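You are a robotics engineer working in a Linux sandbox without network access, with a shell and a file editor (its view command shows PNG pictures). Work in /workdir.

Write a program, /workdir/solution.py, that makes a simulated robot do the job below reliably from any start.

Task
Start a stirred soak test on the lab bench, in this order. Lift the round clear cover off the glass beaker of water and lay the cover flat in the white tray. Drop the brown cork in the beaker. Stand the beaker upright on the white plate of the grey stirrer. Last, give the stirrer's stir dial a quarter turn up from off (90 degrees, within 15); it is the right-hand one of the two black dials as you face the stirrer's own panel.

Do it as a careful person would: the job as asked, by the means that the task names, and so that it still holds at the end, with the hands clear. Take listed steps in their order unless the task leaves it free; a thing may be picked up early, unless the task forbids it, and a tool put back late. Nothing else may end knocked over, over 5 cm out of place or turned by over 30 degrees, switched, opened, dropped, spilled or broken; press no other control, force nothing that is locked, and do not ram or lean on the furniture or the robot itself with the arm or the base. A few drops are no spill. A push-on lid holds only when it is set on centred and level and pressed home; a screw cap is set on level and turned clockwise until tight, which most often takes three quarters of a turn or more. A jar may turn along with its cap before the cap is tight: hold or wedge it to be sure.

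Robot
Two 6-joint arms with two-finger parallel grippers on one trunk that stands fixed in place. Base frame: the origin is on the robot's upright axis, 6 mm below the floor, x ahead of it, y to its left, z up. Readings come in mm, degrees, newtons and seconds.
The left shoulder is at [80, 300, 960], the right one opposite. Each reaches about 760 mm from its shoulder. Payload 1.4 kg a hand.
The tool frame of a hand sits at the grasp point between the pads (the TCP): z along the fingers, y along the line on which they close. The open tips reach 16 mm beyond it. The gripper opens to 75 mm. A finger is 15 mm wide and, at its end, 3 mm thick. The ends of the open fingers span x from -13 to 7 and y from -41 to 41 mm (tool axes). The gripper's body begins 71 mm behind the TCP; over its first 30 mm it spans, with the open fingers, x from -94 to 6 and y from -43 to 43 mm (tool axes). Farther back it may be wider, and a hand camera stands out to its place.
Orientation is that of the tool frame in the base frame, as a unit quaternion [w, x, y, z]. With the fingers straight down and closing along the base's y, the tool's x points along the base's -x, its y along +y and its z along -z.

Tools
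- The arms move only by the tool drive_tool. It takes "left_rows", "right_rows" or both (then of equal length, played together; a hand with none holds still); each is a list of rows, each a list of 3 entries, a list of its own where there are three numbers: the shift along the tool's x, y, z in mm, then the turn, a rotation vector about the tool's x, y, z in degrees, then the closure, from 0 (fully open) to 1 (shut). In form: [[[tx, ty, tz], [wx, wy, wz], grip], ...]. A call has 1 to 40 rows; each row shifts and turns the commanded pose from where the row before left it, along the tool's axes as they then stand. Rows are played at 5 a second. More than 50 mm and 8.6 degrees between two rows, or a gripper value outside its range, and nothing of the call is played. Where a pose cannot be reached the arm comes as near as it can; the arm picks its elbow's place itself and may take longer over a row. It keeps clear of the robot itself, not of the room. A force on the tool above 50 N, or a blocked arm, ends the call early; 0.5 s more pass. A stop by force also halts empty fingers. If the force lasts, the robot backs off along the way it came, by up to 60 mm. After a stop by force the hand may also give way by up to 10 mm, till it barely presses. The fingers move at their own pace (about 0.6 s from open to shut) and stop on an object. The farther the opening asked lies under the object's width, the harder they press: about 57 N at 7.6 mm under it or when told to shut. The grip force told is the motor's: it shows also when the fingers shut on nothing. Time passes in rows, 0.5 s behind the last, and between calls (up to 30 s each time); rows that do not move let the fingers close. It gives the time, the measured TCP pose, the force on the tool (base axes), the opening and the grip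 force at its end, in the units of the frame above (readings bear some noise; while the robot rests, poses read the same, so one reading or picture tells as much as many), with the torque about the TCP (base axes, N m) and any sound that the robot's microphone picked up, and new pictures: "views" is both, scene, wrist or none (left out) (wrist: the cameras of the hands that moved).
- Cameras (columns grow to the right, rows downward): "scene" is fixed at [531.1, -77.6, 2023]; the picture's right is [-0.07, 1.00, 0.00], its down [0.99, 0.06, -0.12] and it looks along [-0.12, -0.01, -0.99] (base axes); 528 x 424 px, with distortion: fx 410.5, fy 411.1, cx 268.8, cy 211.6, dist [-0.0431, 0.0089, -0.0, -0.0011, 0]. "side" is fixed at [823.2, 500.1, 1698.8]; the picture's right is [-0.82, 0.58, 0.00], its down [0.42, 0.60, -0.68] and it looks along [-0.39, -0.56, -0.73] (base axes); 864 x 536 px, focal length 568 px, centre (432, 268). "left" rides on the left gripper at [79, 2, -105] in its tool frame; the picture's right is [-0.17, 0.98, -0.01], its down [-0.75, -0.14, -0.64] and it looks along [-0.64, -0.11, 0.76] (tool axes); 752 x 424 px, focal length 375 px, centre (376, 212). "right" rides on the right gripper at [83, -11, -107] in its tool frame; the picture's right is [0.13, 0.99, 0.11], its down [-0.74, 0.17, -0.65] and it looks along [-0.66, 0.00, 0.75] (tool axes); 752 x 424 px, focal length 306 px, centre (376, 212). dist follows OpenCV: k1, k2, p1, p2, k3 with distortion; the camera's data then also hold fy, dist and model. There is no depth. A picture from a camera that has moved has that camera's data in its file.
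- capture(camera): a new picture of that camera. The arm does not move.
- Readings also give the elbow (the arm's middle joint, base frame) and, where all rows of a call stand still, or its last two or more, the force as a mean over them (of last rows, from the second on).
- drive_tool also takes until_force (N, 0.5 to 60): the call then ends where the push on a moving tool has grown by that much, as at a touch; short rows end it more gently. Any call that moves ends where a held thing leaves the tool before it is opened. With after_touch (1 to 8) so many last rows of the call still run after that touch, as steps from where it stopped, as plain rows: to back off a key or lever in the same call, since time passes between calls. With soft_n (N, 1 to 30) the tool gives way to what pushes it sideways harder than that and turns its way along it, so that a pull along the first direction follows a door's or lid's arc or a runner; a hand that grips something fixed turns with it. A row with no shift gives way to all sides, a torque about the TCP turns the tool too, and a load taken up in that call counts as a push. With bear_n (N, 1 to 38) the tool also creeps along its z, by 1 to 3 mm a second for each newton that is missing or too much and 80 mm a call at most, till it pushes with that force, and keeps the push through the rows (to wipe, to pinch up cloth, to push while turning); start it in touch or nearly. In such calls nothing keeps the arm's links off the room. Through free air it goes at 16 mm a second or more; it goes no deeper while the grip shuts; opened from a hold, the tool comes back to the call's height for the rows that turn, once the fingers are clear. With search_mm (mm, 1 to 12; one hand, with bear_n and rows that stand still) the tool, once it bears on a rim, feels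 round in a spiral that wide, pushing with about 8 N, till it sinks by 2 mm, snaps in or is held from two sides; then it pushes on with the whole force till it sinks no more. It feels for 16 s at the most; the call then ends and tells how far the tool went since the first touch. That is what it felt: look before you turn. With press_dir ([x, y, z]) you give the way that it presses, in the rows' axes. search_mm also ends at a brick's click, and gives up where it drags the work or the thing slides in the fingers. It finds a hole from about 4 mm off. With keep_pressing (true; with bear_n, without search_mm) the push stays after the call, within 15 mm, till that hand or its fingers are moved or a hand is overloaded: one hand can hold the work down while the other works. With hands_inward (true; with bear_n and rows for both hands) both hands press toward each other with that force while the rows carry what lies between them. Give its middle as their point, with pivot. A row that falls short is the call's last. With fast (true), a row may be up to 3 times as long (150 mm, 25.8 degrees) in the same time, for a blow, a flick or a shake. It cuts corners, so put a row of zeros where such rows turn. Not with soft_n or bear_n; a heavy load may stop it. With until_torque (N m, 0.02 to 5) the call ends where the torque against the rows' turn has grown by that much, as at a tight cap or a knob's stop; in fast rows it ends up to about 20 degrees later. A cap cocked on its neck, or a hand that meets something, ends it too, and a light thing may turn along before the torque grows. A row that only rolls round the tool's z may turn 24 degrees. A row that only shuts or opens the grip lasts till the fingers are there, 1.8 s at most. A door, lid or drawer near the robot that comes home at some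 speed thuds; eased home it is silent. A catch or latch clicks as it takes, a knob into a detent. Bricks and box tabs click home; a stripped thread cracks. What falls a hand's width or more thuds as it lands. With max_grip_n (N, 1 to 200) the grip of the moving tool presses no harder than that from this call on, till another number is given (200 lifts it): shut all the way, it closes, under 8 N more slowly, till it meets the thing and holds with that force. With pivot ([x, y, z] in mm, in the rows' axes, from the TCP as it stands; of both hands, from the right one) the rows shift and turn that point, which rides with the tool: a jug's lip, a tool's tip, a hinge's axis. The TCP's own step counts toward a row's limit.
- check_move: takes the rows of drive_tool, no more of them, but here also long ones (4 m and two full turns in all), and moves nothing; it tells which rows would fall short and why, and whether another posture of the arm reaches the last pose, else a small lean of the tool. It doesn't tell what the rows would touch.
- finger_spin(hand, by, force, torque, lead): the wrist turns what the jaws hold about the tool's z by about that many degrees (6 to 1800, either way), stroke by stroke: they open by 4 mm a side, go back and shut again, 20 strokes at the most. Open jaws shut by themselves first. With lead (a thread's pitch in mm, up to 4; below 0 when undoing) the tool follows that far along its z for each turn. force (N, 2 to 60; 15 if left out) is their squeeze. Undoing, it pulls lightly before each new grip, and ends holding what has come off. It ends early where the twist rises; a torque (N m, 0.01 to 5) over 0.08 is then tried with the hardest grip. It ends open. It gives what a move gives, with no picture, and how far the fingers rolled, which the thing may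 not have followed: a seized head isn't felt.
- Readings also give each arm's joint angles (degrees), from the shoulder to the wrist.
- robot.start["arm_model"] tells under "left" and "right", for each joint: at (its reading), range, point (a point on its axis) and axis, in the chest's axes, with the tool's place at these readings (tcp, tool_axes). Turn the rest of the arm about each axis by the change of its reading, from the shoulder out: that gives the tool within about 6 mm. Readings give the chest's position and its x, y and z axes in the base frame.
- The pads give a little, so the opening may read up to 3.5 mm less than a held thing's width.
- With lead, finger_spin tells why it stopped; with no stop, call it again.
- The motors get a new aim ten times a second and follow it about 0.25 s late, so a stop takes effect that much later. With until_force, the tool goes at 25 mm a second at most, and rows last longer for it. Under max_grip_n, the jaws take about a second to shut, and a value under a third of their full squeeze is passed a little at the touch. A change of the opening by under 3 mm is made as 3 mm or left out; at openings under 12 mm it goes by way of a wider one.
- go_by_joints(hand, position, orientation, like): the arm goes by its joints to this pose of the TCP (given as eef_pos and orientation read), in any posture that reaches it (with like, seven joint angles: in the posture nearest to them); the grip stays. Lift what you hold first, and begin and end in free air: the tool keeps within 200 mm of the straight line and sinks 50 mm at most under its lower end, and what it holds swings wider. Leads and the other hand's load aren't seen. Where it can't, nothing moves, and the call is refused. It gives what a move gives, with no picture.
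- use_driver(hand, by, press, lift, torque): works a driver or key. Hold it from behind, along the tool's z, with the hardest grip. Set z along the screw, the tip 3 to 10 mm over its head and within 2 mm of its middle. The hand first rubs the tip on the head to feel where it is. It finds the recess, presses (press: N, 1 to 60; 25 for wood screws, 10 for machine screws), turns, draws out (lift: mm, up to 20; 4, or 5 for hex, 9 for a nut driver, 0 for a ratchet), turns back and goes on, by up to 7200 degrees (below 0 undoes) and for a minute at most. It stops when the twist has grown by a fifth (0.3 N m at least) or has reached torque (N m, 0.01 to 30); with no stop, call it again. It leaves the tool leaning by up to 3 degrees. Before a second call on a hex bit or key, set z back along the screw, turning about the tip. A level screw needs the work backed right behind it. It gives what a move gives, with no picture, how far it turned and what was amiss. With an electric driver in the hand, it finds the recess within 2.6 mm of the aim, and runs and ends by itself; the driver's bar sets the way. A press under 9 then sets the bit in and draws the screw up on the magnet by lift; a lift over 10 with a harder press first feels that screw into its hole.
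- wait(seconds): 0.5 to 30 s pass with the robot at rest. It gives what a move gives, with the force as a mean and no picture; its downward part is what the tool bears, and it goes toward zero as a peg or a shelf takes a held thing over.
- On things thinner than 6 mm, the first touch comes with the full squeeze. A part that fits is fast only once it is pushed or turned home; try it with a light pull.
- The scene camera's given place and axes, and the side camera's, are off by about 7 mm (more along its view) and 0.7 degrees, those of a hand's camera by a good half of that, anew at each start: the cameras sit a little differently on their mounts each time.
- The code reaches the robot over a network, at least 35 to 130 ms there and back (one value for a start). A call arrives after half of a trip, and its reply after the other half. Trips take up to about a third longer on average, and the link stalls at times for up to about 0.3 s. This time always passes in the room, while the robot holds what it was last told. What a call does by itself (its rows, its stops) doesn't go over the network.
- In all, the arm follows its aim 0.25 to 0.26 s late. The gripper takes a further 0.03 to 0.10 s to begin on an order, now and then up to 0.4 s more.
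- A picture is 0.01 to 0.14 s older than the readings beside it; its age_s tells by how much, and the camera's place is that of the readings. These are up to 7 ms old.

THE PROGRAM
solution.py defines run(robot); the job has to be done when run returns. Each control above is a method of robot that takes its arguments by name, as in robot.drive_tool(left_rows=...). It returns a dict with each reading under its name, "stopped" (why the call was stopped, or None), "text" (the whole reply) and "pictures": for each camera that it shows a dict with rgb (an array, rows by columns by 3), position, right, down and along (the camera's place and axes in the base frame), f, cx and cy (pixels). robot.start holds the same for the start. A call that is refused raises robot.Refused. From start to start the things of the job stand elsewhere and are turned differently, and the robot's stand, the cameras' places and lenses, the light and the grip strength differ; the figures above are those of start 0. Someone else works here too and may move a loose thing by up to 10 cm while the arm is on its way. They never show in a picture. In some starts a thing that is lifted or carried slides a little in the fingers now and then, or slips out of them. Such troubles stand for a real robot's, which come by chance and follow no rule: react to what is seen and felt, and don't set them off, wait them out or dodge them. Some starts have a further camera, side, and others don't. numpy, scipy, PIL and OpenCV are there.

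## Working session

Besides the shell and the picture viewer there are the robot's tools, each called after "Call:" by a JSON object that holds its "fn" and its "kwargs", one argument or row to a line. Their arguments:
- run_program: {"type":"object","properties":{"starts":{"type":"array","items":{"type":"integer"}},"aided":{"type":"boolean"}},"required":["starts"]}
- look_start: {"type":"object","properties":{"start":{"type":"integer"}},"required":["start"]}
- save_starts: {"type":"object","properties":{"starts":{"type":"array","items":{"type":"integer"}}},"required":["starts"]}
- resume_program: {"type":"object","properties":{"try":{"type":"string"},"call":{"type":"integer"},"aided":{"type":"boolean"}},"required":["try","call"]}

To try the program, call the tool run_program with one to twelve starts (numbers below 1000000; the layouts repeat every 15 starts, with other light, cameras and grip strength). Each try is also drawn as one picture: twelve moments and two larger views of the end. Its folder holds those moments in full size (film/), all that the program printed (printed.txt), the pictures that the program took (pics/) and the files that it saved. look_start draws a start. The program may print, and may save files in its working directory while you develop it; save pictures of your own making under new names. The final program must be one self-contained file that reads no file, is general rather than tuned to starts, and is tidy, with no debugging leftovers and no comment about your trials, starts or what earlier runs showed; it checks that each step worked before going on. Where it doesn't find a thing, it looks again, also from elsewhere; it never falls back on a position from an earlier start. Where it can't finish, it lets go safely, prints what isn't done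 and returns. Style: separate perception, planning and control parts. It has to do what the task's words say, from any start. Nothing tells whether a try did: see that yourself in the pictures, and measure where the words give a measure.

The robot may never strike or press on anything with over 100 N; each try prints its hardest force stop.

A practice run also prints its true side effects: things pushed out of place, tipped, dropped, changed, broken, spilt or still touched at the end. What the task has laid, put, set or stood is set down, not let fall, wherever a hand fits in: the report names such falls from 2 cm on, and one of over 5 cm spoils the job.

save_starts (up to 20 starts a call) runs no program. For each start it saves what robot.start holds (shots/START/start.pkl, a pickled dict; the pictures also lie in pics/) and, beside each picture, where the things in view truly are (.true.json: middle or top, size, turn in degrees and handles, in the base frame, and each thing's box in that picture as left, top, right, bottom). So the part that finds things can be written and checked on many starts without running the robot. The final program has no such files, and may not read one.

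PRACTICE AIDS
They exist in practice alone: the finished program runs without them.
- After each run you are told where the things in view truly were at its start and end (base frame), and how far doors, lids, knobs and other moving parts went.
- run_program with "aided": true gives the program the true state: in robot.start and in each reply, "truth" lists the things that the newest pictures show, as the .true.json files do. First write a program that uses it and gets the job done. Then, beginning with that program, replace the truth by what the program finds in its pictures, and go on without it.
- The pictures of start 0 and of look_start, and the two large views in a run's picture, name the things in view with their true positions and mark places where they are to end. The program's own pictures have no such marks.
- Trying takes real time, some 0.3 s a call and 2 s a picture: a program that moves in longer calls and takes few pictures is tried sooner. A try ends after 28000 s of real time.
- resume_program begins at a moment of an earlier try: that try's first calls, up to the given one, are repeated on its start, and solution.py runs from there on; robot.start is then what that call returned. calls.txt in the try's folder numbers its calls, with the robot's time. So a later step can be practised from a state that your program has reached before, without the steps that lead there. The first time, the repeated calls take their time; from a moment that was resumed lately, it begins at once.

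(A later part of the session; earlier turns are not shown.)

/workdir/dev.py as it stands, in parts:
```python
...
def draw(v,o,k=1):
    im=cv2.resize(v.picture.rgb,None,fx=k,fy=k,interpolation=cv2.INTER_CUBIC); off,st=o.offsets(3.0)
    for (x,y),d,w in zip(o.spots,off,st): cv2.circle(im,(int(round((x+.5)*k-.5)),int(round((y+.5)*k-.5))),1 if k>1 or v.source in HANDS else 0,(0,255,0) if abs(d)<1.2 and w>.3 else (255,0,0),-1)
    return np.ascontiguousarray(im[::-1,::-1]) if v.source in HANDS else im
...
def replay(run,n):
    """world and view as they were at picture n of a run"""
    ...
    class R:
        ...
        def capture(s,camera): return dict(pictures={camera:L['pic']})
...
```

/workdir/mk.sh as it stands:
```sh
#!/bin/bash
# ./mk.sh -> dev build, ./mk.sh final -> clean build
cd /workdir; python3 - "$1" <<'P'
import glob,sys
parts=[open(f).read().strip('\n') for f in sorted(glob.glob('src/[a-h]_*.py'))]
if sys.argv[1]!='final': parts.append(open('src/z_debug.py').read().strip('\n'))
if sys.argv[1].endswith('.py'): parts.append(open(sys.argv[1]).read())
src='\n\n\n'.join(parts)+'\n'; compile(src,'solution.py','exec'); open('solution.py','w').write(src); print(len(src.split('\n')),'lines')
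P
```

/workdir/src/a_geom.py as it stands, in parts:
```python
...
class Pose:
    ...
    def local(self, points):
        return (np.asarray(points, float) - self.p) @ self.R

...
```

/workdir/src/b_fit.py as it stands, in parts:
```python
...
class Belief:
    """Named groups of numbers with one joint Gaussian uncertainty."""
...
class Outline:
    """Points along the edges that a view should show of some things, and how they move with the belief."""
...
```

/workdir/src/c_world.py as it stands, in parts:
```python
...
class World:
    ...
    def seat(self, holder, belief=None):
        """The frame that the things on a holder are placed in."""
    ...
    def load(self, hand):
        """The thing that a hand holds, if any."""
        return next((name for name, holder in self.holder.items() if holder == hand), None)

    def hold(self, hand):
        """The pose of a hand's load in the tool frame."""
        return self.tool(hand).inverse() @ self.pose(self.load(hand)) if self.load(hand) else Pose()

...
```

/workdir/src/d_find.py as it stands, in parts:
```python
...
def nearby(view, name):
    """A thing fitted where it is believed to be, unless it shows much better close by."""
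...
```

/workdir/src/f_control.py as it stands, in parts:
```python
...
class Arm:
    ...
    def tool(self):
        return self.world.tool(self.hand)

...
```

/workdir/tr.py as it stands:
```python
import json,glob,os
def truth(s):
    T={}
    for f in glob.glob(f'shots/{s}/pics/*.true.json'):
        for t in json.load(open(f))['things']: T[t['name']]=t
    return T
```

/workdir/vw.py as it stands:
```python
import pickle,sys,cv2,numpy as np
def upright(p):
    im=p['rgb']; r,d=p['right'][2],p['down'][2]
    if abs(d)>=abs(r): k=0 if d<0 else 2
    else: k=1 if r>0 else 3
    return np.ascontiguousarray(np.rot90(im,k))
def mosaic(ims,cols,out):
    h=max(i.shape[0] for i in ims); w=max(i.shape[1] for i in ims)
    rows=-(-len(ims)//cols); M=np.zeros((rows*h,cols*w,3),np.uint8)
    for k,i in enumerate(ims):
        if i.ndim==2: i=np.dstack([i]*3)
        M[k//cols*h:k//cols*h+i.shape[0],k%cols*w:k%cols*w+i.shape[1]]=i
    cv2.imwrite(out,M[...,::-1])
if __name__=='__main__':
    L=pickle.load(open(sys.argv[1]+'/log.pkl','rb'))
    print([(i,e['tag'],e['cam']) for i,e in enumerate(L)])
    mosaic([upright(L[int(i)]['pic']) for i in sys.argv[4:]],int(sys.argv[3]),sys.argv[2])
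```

View /workdir/v/a.png

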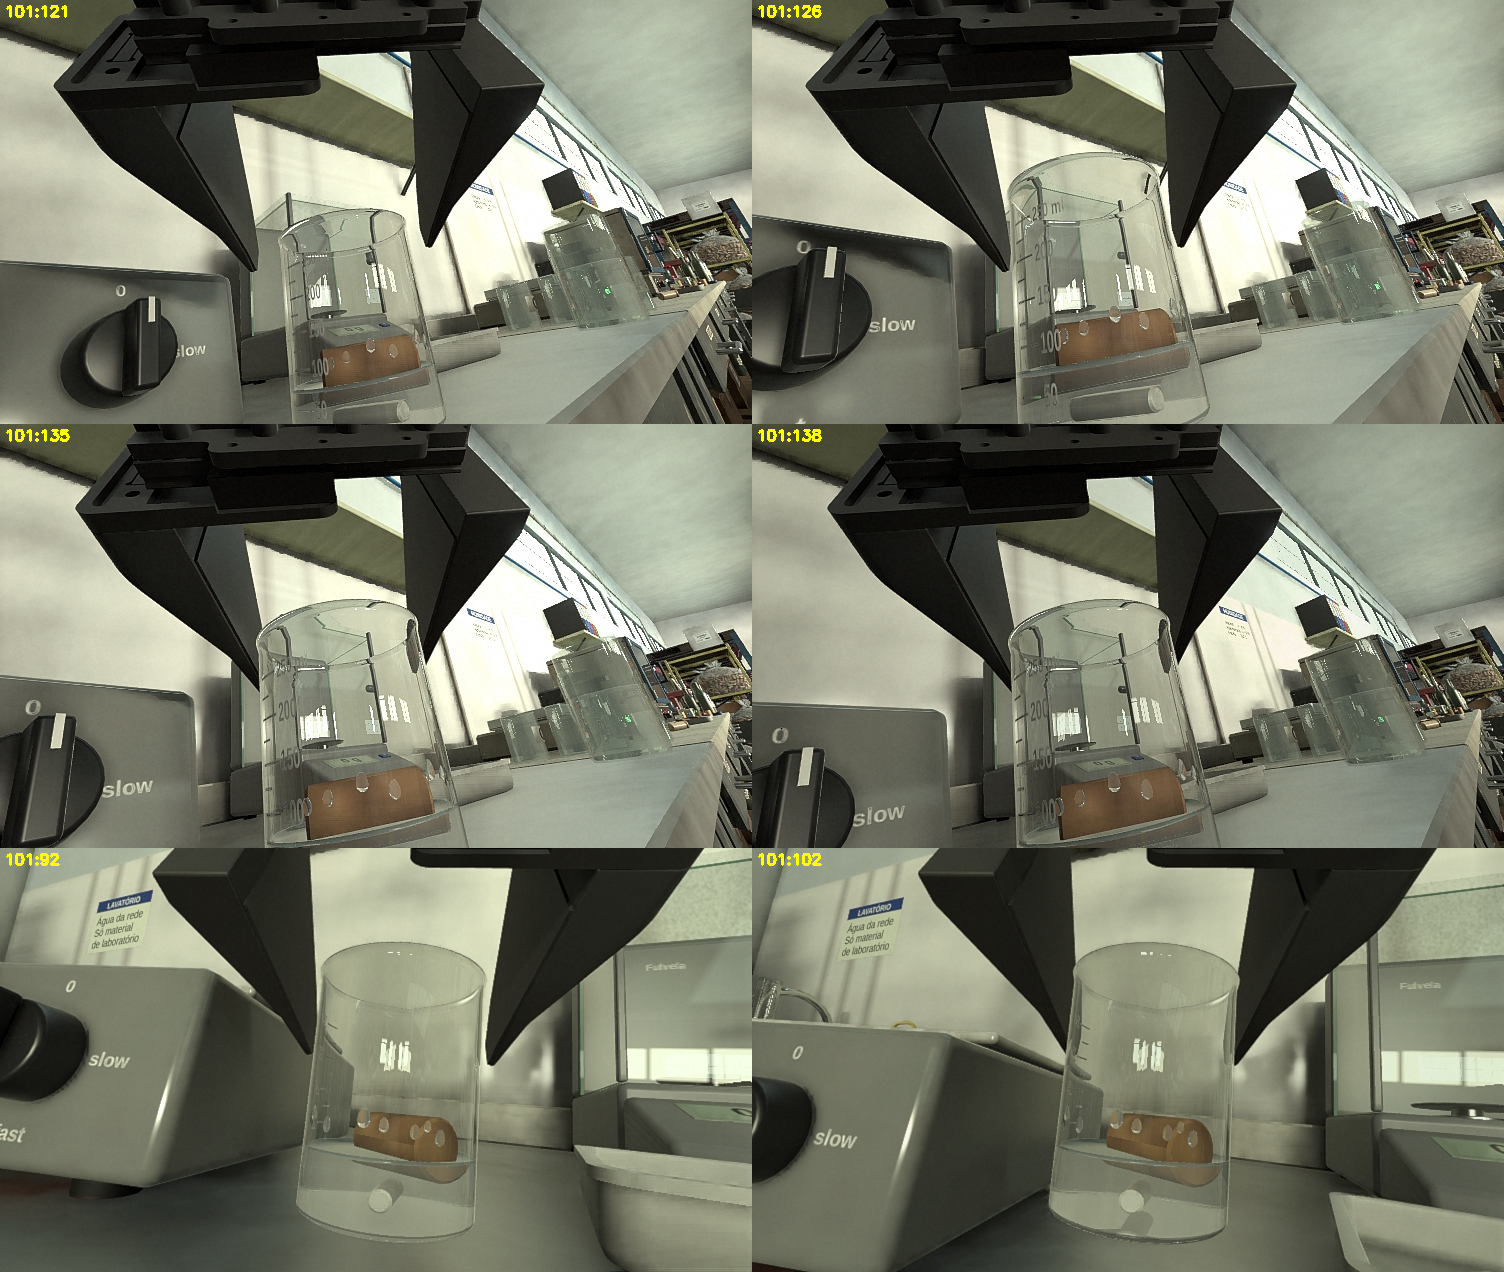

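```bash
cd /workdir && cp solution.py v1_solution.py && ./mk.sh && cat lg.sh && sed -n 1,219p src/a_geom.py
```

```text
1890 lines
#!/bin/bash
# lg.sh RUN FROM TO  : log between steps, compact
sed -n "/STEP $2/,/STEP ${3:-zzz}/p" runs/$1/out.txt | grep -v '^  File\|^    [a-z_~^ ]*[~^]\|^Traceback' | sed -E 's/(anchors( [0-9.]+)*) \[.*/\1/; s/ +/ /g; s/ F \[.*//; s/\[ /[/g; s/agglomerate_//; s/sample_//' | cut -c1-${W:-130}
"""Start a stirred soak test: uncover the beaker, add the cork, stand the beaker on the stirrer, turn the stir dial.

Lengths are in mm and angles in degrees, in the robot's base frame unless another frame is named.
The parts, in order: geometry, perception, planning, control, and the job's steps.
"""
import copy
from collections import namedtuple
from contextlib import suppress
from functools import cached_property
from itertools import product, takewhile

import cv2
import numpy as np
from scipy.spatial.transform import Rotation

# ======================================================================================================
# Geometry
# ======================================================================================================

AHEAD, LEFT, UP = np.eye(3)
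FLAT = np.array([1.0, 1.0, 0.0])
HANDS = ("left", "right")


def norm(vector):
    return float(np.linalg.norm(vector))


def unit(vector):
    return np.asarray(vector, float) / max(norm(vector), 1e-12)


def spin(vector):
    """Rotation matrix of a rotation vector."""
    return cv2.Rodrigues(np.radians(np.asarray(vector, float)))[0]


def spin_of(matrix):
    """Rotation vector of a rotation matrix."""
    return np.degrees(Rotation.from_matrix(matrix).as_rotvec())


def bearing(vector):
    return float(np.degrees(np.arctan2(vector[1], vector[0])))


def heading(yaw):
    return spin(UP * yaw)[:, 0]


def wrapped(angle, period=360.0):
    return (angle + period / 2) % period - period / 2


def tool_axes(yaw, pitch, roll=0.0):
    """Fingers pointing along yaw and dipping by pitch. With no roll they close level, the camera beneath them."""
    return spin(UP * yaw) @ spin(LEFT * (90 + pitch)) @ spin(UP * roll)


class Pose:
    """A frame: its origin p and its axes, the columns of R."""

    def __init__(self, p=(0, 0, 0), R=np.eye(3)):
        self.p, self.R = np.array(p, float), np.array(R, float)

    def __matmul__(self, other):
        return Pose(self.p + self.R @ other.p, self.R @ other.R)

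    def __add__(self, shift):
        return Pose(self.p + shift, self.R)

    def __call__(self, points):
        return np.asarray(points, float) @ self.R.T + self.p

    def local(self, points):
        return (np.asarray(points, float) - self.p) @ self.R

    def inverse(self):
        return Pose(-self.p @ self.R, self.R.T)

    def advanced(self, distance):
        return self + self.R[:, 2] * distance

    def nudged(self, twist):
        """Shifted by twist[:3] and turned by twist[3:], in its own axes."""
        return self @ Pose(twist[:3], spin(twist[3:]))

    def swung(self, vector, pivot):
        """Turned by a rotation vector about a point."""
        turn = spin(vector)
        return Pose(pivot + turn @ (self.p - pivot), turn @ self.R)

    def toward(self, other, share):
        return Pose(self.p + share * (other.p - self.p), self.R @ spin(share * spin_of(self.R.T @ other.R)))


class Kinematics:
    """An arm with a slewing base, three pitch joints and a wrist that yaws and rolls."""

    def __init__(self, model, chest):
        self.used = np.flatnonzero(np.any(model["axis"], axis=1))
        self.rest = np.array(model["at"])[self.used]
        self.limits = np.array(model["range"])[self.used]
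        self.points = np.array(model["point"])[self.used] + chest
        self.axes = np.array([unit(model["axis"][joint]) for joint in self.used])
        axes = Rotation.from_matrix(np.transpose(model["tool_axes"])).as_matrix()
        self.tool = Pose(np.add(model["tcp"], chest), axes)
        links = self.links([0, 0, 90, 0, 90, 0])
        points = [link(point) for link, point in zip(links, self.points)]
        axes = [link.R @ axis for link, axis in zip(links, self.axes)]
        wrist = points[5] + axes[5] * ((points[4] - points[5]) @ axes[5])
        self.base = points[0]
        self.shoulder = complex(points[1][0] - points[0][0], points[1][2])
        self.upper, self.fore, self.palm = (complex(*(b - a)[::2]) for a, b in zip(points[1:4], points[2:4] + [wrist]))
        self.wrist = (links[-1] @ self.tool).local(wrist)
        self.senses = np.sign([axes[0][2], axes[4][2], axes[5][0]])

    def links(self, angles):
        """How each link has moved from where the model has it."""
        links = [Pose()]
        for point, axis, change in zip(self.points, self.axes, angles - self.rest):
            turn = spin(axis * change)
            links.append(links[-1] @ Pose(point - turn @ point, turn))
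        return links[1:]

    def forward(self, angles):
        return self.links(angles)[-1] @ self.tool

    def inverse(self, pose):
        """Joint angles for a pose of the tool, with the elbow up; None if it is too far."""
        wrist = pose(self.wrist)
        slew = bearing(wrist - self.base)
        across, _, along = pose.R.T @ spin(UP * slew)
        pitch = np.arctan2(-along[2], along[0])
        beneath = np.array([-np.sin(pitch), 0.0, -np.cos(pitch)])
        yaw = np.degrees(np.arcsin(np.clip(along[1], -1, 1)))
        roll = np.degrees(np.arctan2(np.linalg.det([beneath, across, along]), beneath @ across))
        span = complex(norm((wrist - self.base)[:2]), wrist[2]) - self.shoulder - self.palm * np.exp(-1j * pitch)
        upper, fore = abs(self.upper), abs(self.fore)
        cosine = (abs(span) ** 2 - upper ** 2 - fore ** 2) / (2 * upper * fore)
        if abs(cosine) > 1:
            return None
        bend = np.arccos(cosine)
        shoulder = np.angle(self.upper / span * (upper + fore * np.exp(-1j * bend)))
        elbow = bend - np.angle(self.upper / self.fore)
        pitches = np.degrees([shoulder, elbow + np.pi / 2, pitch - shoulder - elbow])
        return np.array([slew * self.senses[0], *pitches, 90 + yaw * self.senses[1], roll * self.senses[2]])


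def oblong(length, width, z=0.0, corner=0.0):
    """A level ring of points round a rectangle, counterclockwise, with rounded corners if asked."""
    signs = np.array([[1, 1], [-1, 1], [-1, -1], [1, -1]])
    steps = np.array([0, 30, 60, 90] if corner else [0])
    angles = np.radians(90 * np.arange(4)[:, None] + steps).ravel()
    centres = np.repeat(signs * [length / 2 - corner, width / 2 - corner], len(steps), axis=0)
    return np.column_stack([centres + corner * np.c_[np.cos(angles), np.sin(angles)], np.full(len(angles), z)])


def circle(radius, z=0.0, count=48):
    angles = np.arange(count) * 2 * np.pi / count
    return np.column_stack([radius * np.cos(angles), radius * np.sin(angles), np.full(count, z)])


class Solid:
    """The convex body between two rings of points, with what a picture shows of it.

    tone names the colour channel that sets it off and the sign of the step into it (0: either way).
    shown names the edges to look for: first and last ring, sides, and creases that face the camera.
    """

    def __init__(self, first, last, tone=("light", 0), shown="first last sides", clear=False):
        self.points = np.vstack([first, last])
        self.count, self.tone, self.shown, self.clear = len(first), tone, shown, clear

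    def placed(self, pose, scale=1.0):
        return Solid(*np.split(pose(self.points * scale), 2), self.tone, self.shown, self.clear)

    @cached_property
    def planes(self):
        """Outward normals and offsets of the side faces, then of the two ends."""
        first, last = np.split(self.points, 2)
        normals = np.cross(np.roll(last, -1, 0) - first, last - np.roll(first, -1, 0))
        ends = [np.cross(ring - ring[0], np.roll(ring, -1, 0) - ring[0]).sum(0) for ring in (first, last)]
        normals = np.vstack([normals, *ends])
        anchors = np.vstack([(first + last + np.roll(first + last, -1, 0)) / 4, first.mean(0), last.mean(0)])
        outward = np.sign(np.sum(normals * (anchors - self.points.mean(0)), 1))
        normals *= (outward / np.linalg.norm(normals, axis=1))[:, None]
        return normals, np.sum(normals * anchors, 1)

    def distance(self, points):
        """How far points lie outside of it, at least; below zero inside."""
        normals, offsets = self.planes
        return (points @ normals.T - offsets).max(-1)

    def hides(self, eye, points, slack=3.0):
        normals, offsets = self.planes
        rates = (points - eye) @ normals.T + 1e-9
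        shares = (offsets - normals @ eye) / rates
        enters, leaves = np.where(rates < 0, shares, 0).max(1), np.where(rates > 0, shares, np.inf).min(1)
        return (enters < leaves) & ((1 - enters) * np.linalg.norm(points - eye, axis=1) > slack)

    def edges(self, eye):
        """The shown edges as pairs of indices into its points, and which of them lie on its outline."""
        normals, offsets = self.planes
        facing, n = normals @ eye > offsets, self.count
        this, following = np.arange(n), (np.arange(n) + 1) % n
        groups = {"first": (this, following, facing[:n], facing[n]),
                  "last": (this + n, following + n, facing[:n], facing[n + 1]),
                  "sides": (following, following + n, facing[:n], facing[following])}
        pairs, outline = [np.zeros((0, 2), int)], [np.zeros(0, bool)]
        for name, (a, b, one, other) in groups.items():
            if name in self.shown:
                sharp = "creases" in self.shown and (name != "sides" or n < 8)
                drawn = (one != other) | (sharp & (one | self.clear))
                pairs.append(np.c_[a, b][drawn])
                outline.append((one != other)[drawn])
        return np.vstack(pairs), np.concatenate(outline)
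```

Call:
{"fn": "run_program", "kwargs": {
  "starts": [101],
  "aided": true
}}

```text
start 101: the program ran to its end; ended at 279 s after 137 calls; force stops 0; side effects: none; picture: runs/015_start101/film.png
truly, at the start (base frame, mm): sample pot lid middle [680.0, -127.0, 948.0], turned -169.0 degrees; white weighing tray top [714.0, -281.0, 858.0], turned 82.0 degrees; agglomerate cork middle [618.0, 242.0, 865.0], turned 180.0 degrees; lab beaker middle [681.0, -126.0, 900.0], turned -169.0 degrees; plate top [744.0, 56.0, 950.0], turned -77.0 degrees; stirrer plate stir dial middle [607.0, -22.0, 902.0], turned to 0.0 degrees (shut 0.0, open 180.0); lab bottle middle [603.0, 405.0, 917.0], turned -114.0 degrees; cap middle [603.0, 405.0, 973.0], turned -114.0 degrees; stirrer plate heat dial middle [587.0, 63.0, 902.0], turned to 270.0 degrees (shut 270.0, open 0.0); weighing tray middle [714.0, -281.0, 868.0], turned 82.0 degrees; wet bench left drawer middle [687.0, 333.0, 745.0], slid to 0.0 (shut 0.0, open 319.0); wet bench right drawer middle [686.0, -273.0, 745.0], slid to -0.0 (shut 0.0, open 319.0); water jug middle [600.0, -575.0, 929.0], turned -37.0 degrees; sponge middle [642.0, 589.0, 870.0]; stirrer plate middle [729.0, 52.0, 902.0], turned -77.0 degrees
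truly, at the end (base frame, mm): sample pot lid middle [720.0, -285.0, 860.0], turned 165.0 degrees; white weighing tray top [714.0, -281.0, 858.0], turned 82.0 degrees; agglomerate cork middle [721.0, 64.0, 976.0], turned 169.0 degrees; lab beaker middle [715.0, 65.0, 996.0], turned -147.0 degrees; plate top [744.0, 56.0, 950.0], turned -77.0 degrees; stirrer plate stir dial middle [607.0, -22.0, 902.0], turned to 90.0 degrees (shut 0.0, open 180.0); cap middle [603.0, 405.0, 973.0], turned -114.0 degrees; lab bottle middle [603.0, 405.0, 917.0], turned -114.0 degrees
truly, parts that move: stirrer plate stir dial turns from 0 (shut) to 180 (open) degrees: 0 at the start, 0 to 90 on the way, 90 at the end; stirrer plate heat dial turns from 270 (shut) to 0 (open) degrees: 270 at the start, 270 to 270 on the way, 270 at the end; wet bench left drawer slides from 0 (shut) to 319 (open) mm: 0 at the start, 0 to 0 on the way, 0 at the end; wet bench right drawer slides from 0 (shut) to 319 (open) mm: -0 at the start, -0 to -0 on the way, -0 at the end; lab balance tare button slides from 0 (shut) to 2 (open) mm: -0 at the start, -0 to -0 on the way, -0 at the end; lab balance side door slides from 0 (shut) to 104 (open) mm: 0 at the start, 0 to 0 on the way, 0 at the end
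The soak test is running.
```

```bash
cd /workdir && W=170 ./lg.sh 015_start101 move_beaker turn_dial
```

```text
STEP move_beaker call 61 real 205
 SETBACK no hand has the reach and the room to carry the beaker
 PLAN carry the beaker left c32 y0 p19 r0 6.3s
 PLAN carry the beaker right c5 y0 p25 r0 0.1s
 PLAN carry the beaker right c5 y0 p25 r0 0.1s
 r GRIP 75.0 -> 74.5 0.0 shift [0. 0. 0.]
 r n7 at [619.8 -146.9 986.8] miss [2.2 -3.9 -1.1]
 PIC 21 right call 64 t 142
 anchors 0.92 0.66
 seen beaker True 0.75 bench [682.7 -125.2 850.2] tilt 0.0 moved [-0.1 0.1 -0.2] in tool [94.3 2.5 118.8] dia 67.3
 r n6 at [647.9 -135.6 936.6] miss [-1.6 -0.7 -0.7]
 PIC 22 right call 66 t 145
 anchors 0.91 0.65
 seen beaker True 0.57 0.64 0.64 bench [682.6 -125. 850.4] tilt 0.0 moved [-0. 0.2 0. ] in tool [62. 0.4 69.3] dia 67.2
 r n3 at [660.8 -131.2 933.2] miss [0.9 0.2 0.7]
 r n2 at [668.1 -129.2 928.8] miss [-0.6 -0.2 0.4]
 r n2 at [676. -126.6 925.9] miss [0.4 0.4 0.9]
 r n1 at [678.9 -126.1 922.6] miss [-0.2 -0.1 -0.6]
 PIC 23 right call 71 t 151
 anchors 0.87 0.87
 seen beaker True 0.60 0.66 0.66 bench [682.4 -124.8 850.6] tilt 0.0 moved [-0.1 0.2 -0. ] in tool [63.8 0.7 33.2] dia 67.2
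 r GRIP 0.0 -> 67.3 55.7 shift [0.1 -0. 0.1]
 r n3 at [679.1 -126.8 923.8] miss [-0.8 -0.1 -8.7]
 r n2 at [679. -128.5 924.5] miss [-0.8 -1.8 -8. ]
 r n2 at [678.5 -127.6 928.6] miss [-1.3 -0.9 -3.9]
 PIC 24 right call 76 t 157 cork [681, -132, 884] 90 lab_beaker [679, -128, 905] 1
 anchors 0.78
 seen beaker True 0.89 right [679. -127.2 856.5] tilt 1.6 moved [-1. -1. 1.] in tool [63.5 -0. 31.6] dia 67.2
 r n6 at [674.5 -129.2 941.8] miss [-5.3 -2.4 -5.9]
 r n2 at [682.5 -125.6 949.8] miss [2.7 1.1 2.2]
 PIC 25 right call 79 t 160 cork [686, -130, 907] 90 lab_beaker [684, -127, 928] 1
 anchors 0.72
 seen beaker True 0.78 right [685.1 -124.1 879. ] tilt 0.5 moved [0.2 0.1 -0.1] in tool [63.5 0. 31.8] dia 67.2
 PLAN set the beaker down right c0 y0 p25 r0 0.0s
 r n18 at [581.4 -106. 946. ] miss [1.2 0.2 -1.1]
 PIC 26 right call 81 t 166 cork [580, -102, 902] 91 lab_beaker [583, -106, 923] 1
 anchors 0.63
 seen beaker True 0.67 0.74 0.70 right [584.8 -104.1 875.4] tilt 0.6 moved [0.1 0.1 -0. ] in tool [63.5 0. 32. ] dia 67.2
 r n4 at [581. -106.8 926.2] miss [0.6 -0.5 -1.2]
 unload [0.5 -0.6 4.8] -> [2.9 -1.8 2.1] [-2.8, 0.0, -1.9]
 r GRIP 75.0 -> 75.1 0.1 shift [-0.1 0.1 -0.3]
 r n14 at [525.3 -128.3 951. ] miss [2.3 1.3 -0.8]
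 PIC 27 right call 87 t 177 cork [585, -105, 880] 90 lab_beaker [585, -107, 900] 0
 anchors 0.73 0.67
 seen beaker True 0.63 0.63 0.63 bench [587.7 -105.5 850.4] tilt 0.0 moved [1.3 1.2 0.2] in tool [65.7 0.8 102.5] dia 67.3
 PLAN carry the beaker left c33 y0 p19 r0 6.5s
 r n19 at [259.1 -303. 1147.3] miss [-3.2 -1.6 -0.1]
 zero right [0.2 -0.1 -0.2 0.1 0. 0. ] [0. -0.2 -0.7 0.4 -0.3 -0. ] None
 l GRIP 75.0 -> 75.1 0.1 shift [-0.1 -0.1 0. ]
 l n22 at [530.1 -61.5 975.7] miss [-2.1 1.3 -5.1]
 PIC 28 left call 92 t 197
 anchors 0.93 0.59
 seen beaker True 0.47 0.69 0.72 bench [590.4 -113.8 850.5] tilt 0.0 moved [2.8 -8.3 0. ] in tool [89.4 -5.9 117.2] dia 67.3
 l n6 at [561.7 -92. 936.3] miss [-0.3 -0.1 1.7]
 PIC 29 left call 94 t 200
 anchors 0.89 0.81
 seen beaker True 0.45 0.59 0.54 bench [585.6 -107.3 850.8] tilt 0.0 moved [-5.7 6.8 -0. ] in tool [70.7 1.6 53. ] dia 67.2
 l n2 at [567. -91.6 930.3] miss [0.9 0.7 -0.3]
 l n1 at [566.8 -91.9 930.4] miss [0.5 0.6 -0. ]
 l n1 at [566.3 -92.9 930.1] miss [-0. -0.4 -0.3]
 l n2 at [571.7 -98.1 928.7] miss [-1.8 -0.1 1.2]
 l n2 at [579.7 -103.8 924.5] miss [0.1 -1.1 -0.4]
 l n1 at [583.2 -104.5 924. ] miss [0.7 0.5 0.4]
 PIC 30 left call 101 t 208
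 anchors 0.89 0.72
 seen beaker True 0.59 0.61 0.61 bench [585.5 -107.2 850.9] tilt 0.0 moved [-0. 0.2 -0. ] in tool [67.6 1.6 26.2] dia 67.1
 l GRIP 0.0 -> 66.6 55.6 shift [0.1 -0.1 0. ]
 l n3 at [582.3 -106. 925. ] miss [-0.5 0.6 -8.5]
 l n2 at [582. -107. 925.8] miss [-0.8 -0.3 -7.6]
 l n2 at [581.8 -105.1 927.2] miss [-1. 1.6 -6.3]
 l n2 at [581.9 -105.3 931.8] miss [-0.9 1.4 -1.7]
 PIC 31 left call 107 t 215 cork [586, -108, 886] 90 lab_beaker [583, -107, 906] 1
 anchors 0.49
 seen beaker True 0.89 left [582. -106.7 861.7] tilt 0.9 moved [-1.9 -1.3 2.6] in tool [65.3 -0.5 24.8] dia 67.1
 l n5 at [578.3 -103.8 939.9] miss [-4.6 2.7 -8.8]
 l n3 at [584.8 -108. 953. ] miss [2. -1.4 4.4]
 l n2 at [582.1 -107.1 947.1] miss [-0.7 -0.4 -1.3]
 PIC 32 left call 111 t 220 cork [587, -109, 902] 90 lab_beaker [584, -108, 922] 1
 anchors 0.69
 seen beaker True 0.87 left [582.8 -108.1 876.4] tilt 0.7 moved [0.1 -0.1 -0.1] in tool [65.3 -0.5 25. ] dia 67.1
 PLAN set the beaker down left c30 y0 p20 r0 0.0s
 l n16 at [706.4 72.4 1039.5] miss [0.5 1.1 -4.4]
 PIC 33 left call 113 t 225 cork [716, 69, 995] 90 lab_beaker [708, 70, 1016] 1
 anchors 0.85
 seen beaker True 0.89 left [707. 72.4 968.3] tilt 0.5 moved [0. -0. 0.1] in tool [65.2 -0.5 25.1] dia 67.2
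 l n4 at [706.3 67.4 1020.4] miss [0.2 -3.6 -3. ]
 unload [0.3 -3.5 3.3] -> [3.2 -1.8 1.9] [-5.4, 2.6, -2.0]
 l GRIP 75.0 -> 75.1 0.1 shift [-0.1 -1.1 0. ]
 l n15 at [649.3 90.5 1041.8] miss [2.6 -0.1 0. ]
 PIC 34 left call 119 t 238 cork [721, 64, 976] 90 lab_beaker [713, 66, 996] 0
 anchors 0.91 0.85
 seen beaker True 0.73 plate [712.9 66.8 947.2] tilt 0.0 moved [0.7 -0.1 0. ] in tool [67.5 -1.2 93.9] dia 67.2
STEP turn_dial call 119 real 473
```

```bash
cd /workdir && cat > solution.py <<'E'
import pickle
def run(robot):
    s=robot.start
    print(s['text'])
    out=[]
    for cam in ('left','scene','side'):
        r=robot.capture(camera=cam); out.append(r)
        for t in r.get('truth') or []:
            if t['name'] in ('lab beaker',): print(cam,{k:v for k,v in t.items() if k!='box'})
    pickle.dump((s,out),open('p.pkl','wb'))
E
```

```text
(no output)
```

Call:
{"fn": "resume_program", "kwargs": {
  "try": "014_start101",
  "call": 117,
  "aided": true
}}

```text
start 101: the program ran to its end; ended at 225 s after 3 calls; force stops 0; side effects: beaker tipped; spilled 52 ml or g; beaker was dropped, not set down; something was spilt; picture: runs/016_start101/film.png
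truly, at the start (base frame, mm): sample pot lid middle [680.0, -127.0, 948.0], turned -169.0 degrees; white weighing tray top [714.0, -281.0, 858.0], turned 82.0 degrees; agglomerate cork middle [618.0, 242.0, 865.0], turned 180.0 degrees; lab beaker middle [681.0, -126.0, 900.0], turned -169.0 degrees; plate top [744.0, 56.0, 950.0], turned -77.0 degrees; stirrer plate stir dial middle [607.0, -22.0, 902.0], turned to 0.0 degrees (shut 0.0, open 180.0); lab bottle middle [603.0, 405.0, 917.0], turned -114.0 degrees; cap middle [603.0, 405.0, 973.0], turned -114.0 degrees; stirrer plate heat dial middle [587.0, 63.0, 902.0], turned to 270.0 degrees (shut 270.0, open 0.0); weighing tray middle [714.0, -281.0, 868.0], turned 82.0 degrees; wet bench left drawer middle [687.0, 333.0, 745.0], slid to 0.0 (shut 0.0, open 319.0); wet bench right drawer middle [686.0, -273.0, 745.0], slid to -0.0 (shut 0.0, open 319.0); water jug middle [600.0, -575.0, 929.0], turned -37.0 degrees; sponge middle [642.0, 589.0, 870.0]; stirrer plate middle [729.0, 52.0, 902.0], turned -77.0 degrees
truly, at the end (base frame, mm): sample pot lid middle [719.0, -281.0, 860.0], turned 176.0 degrees; white weighing tray top [714.0, -281.0, 858.0], turned 82.0 degrees; lab beaker middle [678.0, -100.0, 886.0], turned 106.0 degrees; plate top [744.0, 56.0, 950.0], turned -77.0 degrees; stirrer plate stir dial middle [607.0, -22.0, 902.0], turned to 0.0 degrees (shut 0.0, open 180.0); stirrer plate heat dial middle [587.0, 63.0, 902.0], turned to 270.0 degrees (shut 270.0, open 0.0); stirrer plate middle [729.0, 52.0, 902.0], turned -77.0 degrees; weighing tray middle [714.0, -281.0, 868.0], turned 82.0 degrees; wet bench right drawer middle [686.0, -273.0, 745.0], slid to -0.0 (shut 0.0, open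 319.0)
truly, parts that move: stirrer plate stir dial turns from 0 (shut) to 180 (open) degrees: 0 at the start, 0 to 0 on the way, 0 at the end; stirrer plate heat dial turns from 270 (shut) to 0 (open) degrees: 270 at the start, 270 to 270 on the way, 270 at the end; wet bench left drawer slides from 0 (shut) to 319 (open) mm: 0 at the start, 0 to 0 on the way, 0 at the end; wet bench right drawer slides from 0 (shut) to 319 (open) mm: -0 at the start, -0 to -0 on the way, -0 at the end; lab balance tare button slides from 0 (shut) to 2 (open) mm: -0 at the start, -0 to -0 on the way, -0 at the end; lab balance side door slides from 0 (shut) to 104 (open) mm: 0 at the start, 0 to 0 on the way, 0 at the end
clock: 224.8
left_eef_pos: [590.8, -97.3, 1112.6]
left_orientation: [0.582, 0.255, 0.75, -0.184]
left_force: [0.1, -0.5, 0.9]
left_torque: [-0.02, 0.02, 0.01]
left_opening: 0.0
left_gripper_force: 42.0
left_joint angles: [37.1, 42.2, 0.0, 47.5, 15.2, 90.7, -1.1]
left_elbow: [217.8, 181.0, 1156.1]
right_eef_pos: [260.0, -300.7, 1142.4]
right_orientation: [0.306, 0.004, 0.952, -0.001]
right_force: [0.0, 0.3, 0.8]
right_torque: [0.02, 0.04, -0.05]
right_opening: 75.1
right_gripper_force: 0.1
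right_joint angles: [0.0, -25.7, 0.0, 88.5, 81.6, 90.3, 0.4]
right_elbow: [-34.9, -300.0, 1198.0]
left joints allow a turn about the tool's z of: [110.0, -120.0]
chest position: [0.0, -0.0, 959.8]
chest axes: [[1.0, 0.0, 0.0], [0.0, 1.0, 0.0], [0.0, 0.0, 1.0]]
heard: thud, thud
stopped in row 7 (left hand): the held thing left the tool; the commanded pose is now the measured one
left {'name': 'lab beaker', 'centre': [678.0, -101.0, 886.0], 'size': [72.0, 68.0, 91.0], 'yaw': 106.0, 'tilt': 89, 'foot_top_z': [839.0, 934.0]}
scene {'name': 'lab beaker', 'centre': [678.0, -101.0, 886.0], 'size': [72.0, 68.0, 91.0], 'yaw': 106.0, 'tilt': 89, 'foot_top_z': [839.0, 934.0]}
side {'name': 'lab beaker', 'centre': [678.0, -100.0, 886.0], 'size': [72.0, 68.0, 91.0], 'yaw': 106.0, 'tilt': 89, 'foot_top_z': [839.0, 934.0]}
```

```bash
cd /workdir && ls runs/015_start101/pics/*left.png | tail -8; python3 - <<'E'
import cv2,glob,numpy as np
a=cv2.imread('/workdir/runs/014_start101/pics/138_left.png')[::-1,::-1]
b=cv2.imread('/workdir/runs/015_start101/f32.jpg')
cv2.imwrite('/workdir/v/a.png',np.hstack([cv2.resize(i[60:,180:560].copy(),None,fx=2,fy=2,interpolation=cv2.INTER_CUBIC) for i in (a,b)]))
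E
```

```text
runs/015_start101/pics/063_left.png
runs/015_start101/pics/114_left.png
runs/015_start101/pics/117_left.png
runs/015_start101/pics/124_left.png
runs/015_start101/pics/131_left.png
runs/015_start101/pics/135_left.png
runs/015_start101/pics/138_left.png
runs/015_start101/pics/145_left.png
```

View /workdir/v/a.png

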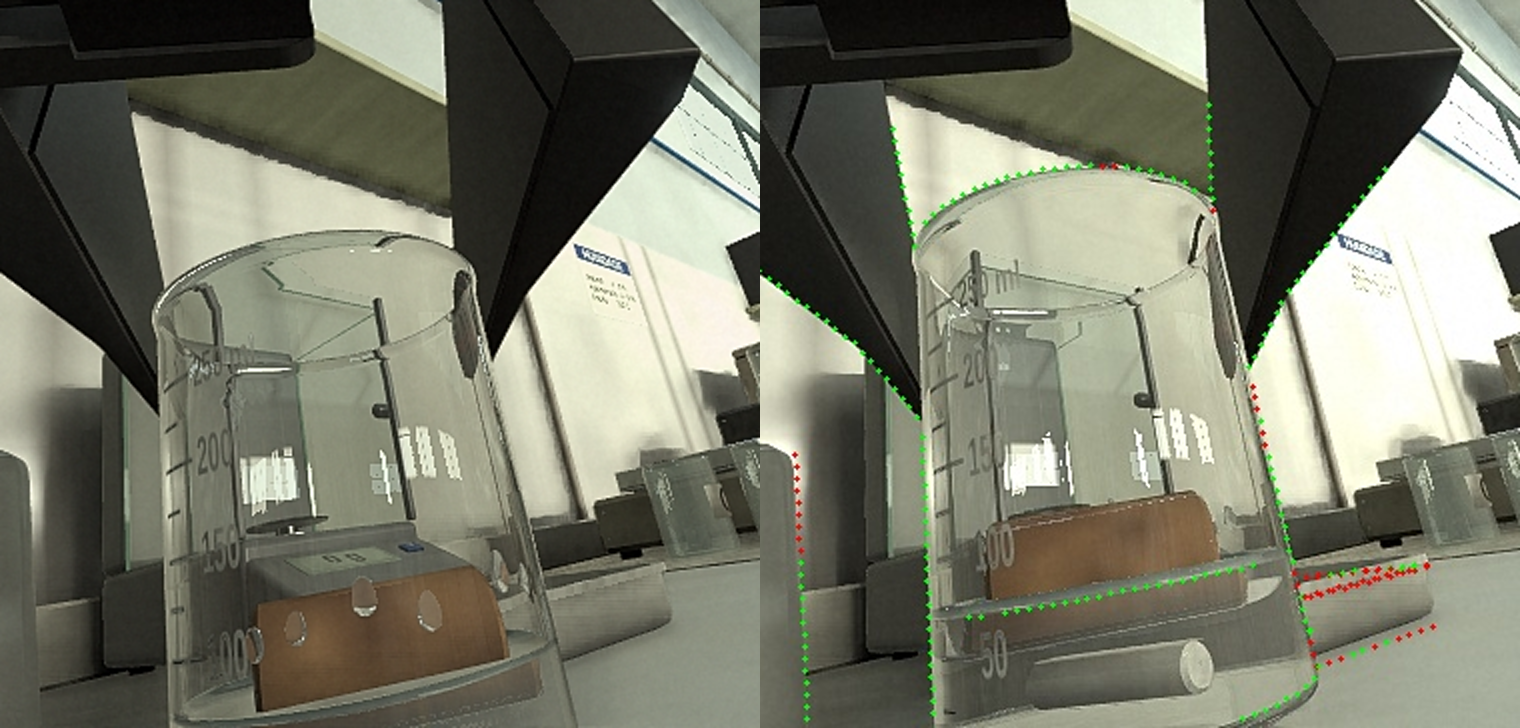

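```bash
cd /workdir && ./mk.sh final && cat > t17.py <<'E'
from dev import *
D=pickle.load(open('/workdir/runs/015_start101/looks.pkl','rb'))
ims=[]
for f in ('014_start101/pics/126_left.png','014_start101/pics/135_left.png','014_start101/pics/138_left.png','015_start101/pics/124_left.png','015_start101/pics/131_left.png','015_start101/pics/135_left.png'):
    D['looks'][31]['pic']['rgb']=cv2.imread('runs/'+f)[...,::-1].copy()
    w,E,v,T=replay(D,32); w.belief=Belief(*D['looks'][31]['belief'])
    s=nearby(v,'beaker'); w.belief=s.belief or w.belief
    print(f,round(s.rating,2),'base in tool',w.hold('left').p,'axis',w.hold('left').R[:,2],'tcp in rim frame z',w.seat('beaker').local(w.tool('left').p)[2].round(1), 'rim centre in tool',w.tool('left').local(w.seat('beaker').p))
    ims.append(draw(v,Outline(v,w.belief,['beaker'],spacing=6))[60:,180:560])
mosaic(ims,3,'v/a.png')
E
python3 t17.py
```

```text
1809 lines
014_start101/pics/126_left.png 0.87 base in tool [66.93  0.3  27.33] axis [-0.95  0.01 -0.33] tcp in rim frame z -18.9 rim centre in tool [-19.18   0.98  -2.38]
014_start101/pics/135_left.png 0.68 base in tool [66.02 -1.54 36.89] axis [-0.97  0.02 -0.24] tcp in rim frame z -18.2 rim centre in tool [-22.51   0.14  15.48]
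014_start101/pics/138_left.png 0.6 base in tool [56.53  1.49 48.64] axis [-0.94 -0.02 -0.35] tcp in rim frame z -21.1 rim centre in tool [-28.79   0.1   16.73]
015_start101/pics/124_left.png 0.88 base in tool [64.65  1.55 26.14] axis [-0.94 -0.   -0.34] tcp in rim frame z -21.4 rim centre in tool [-20.91   1.12  -5.15]
015_start101/pics/131_left.png 0.87 base in tool [65.28 -0.5  25.05] axis [-0.94  0.01 -0.34] tcp in rim frame z -21.2 rim centre in tool [-20.52   0.25  -5.53]
015_start101/pics/135_left.png 0.87 base in tool [65.28 -0.48 25.01] axis [-0.94  0.01 -0.34] tcp in rim frame z -21.2 rim centre in tool [-20.55   0.19  -5.51]
```

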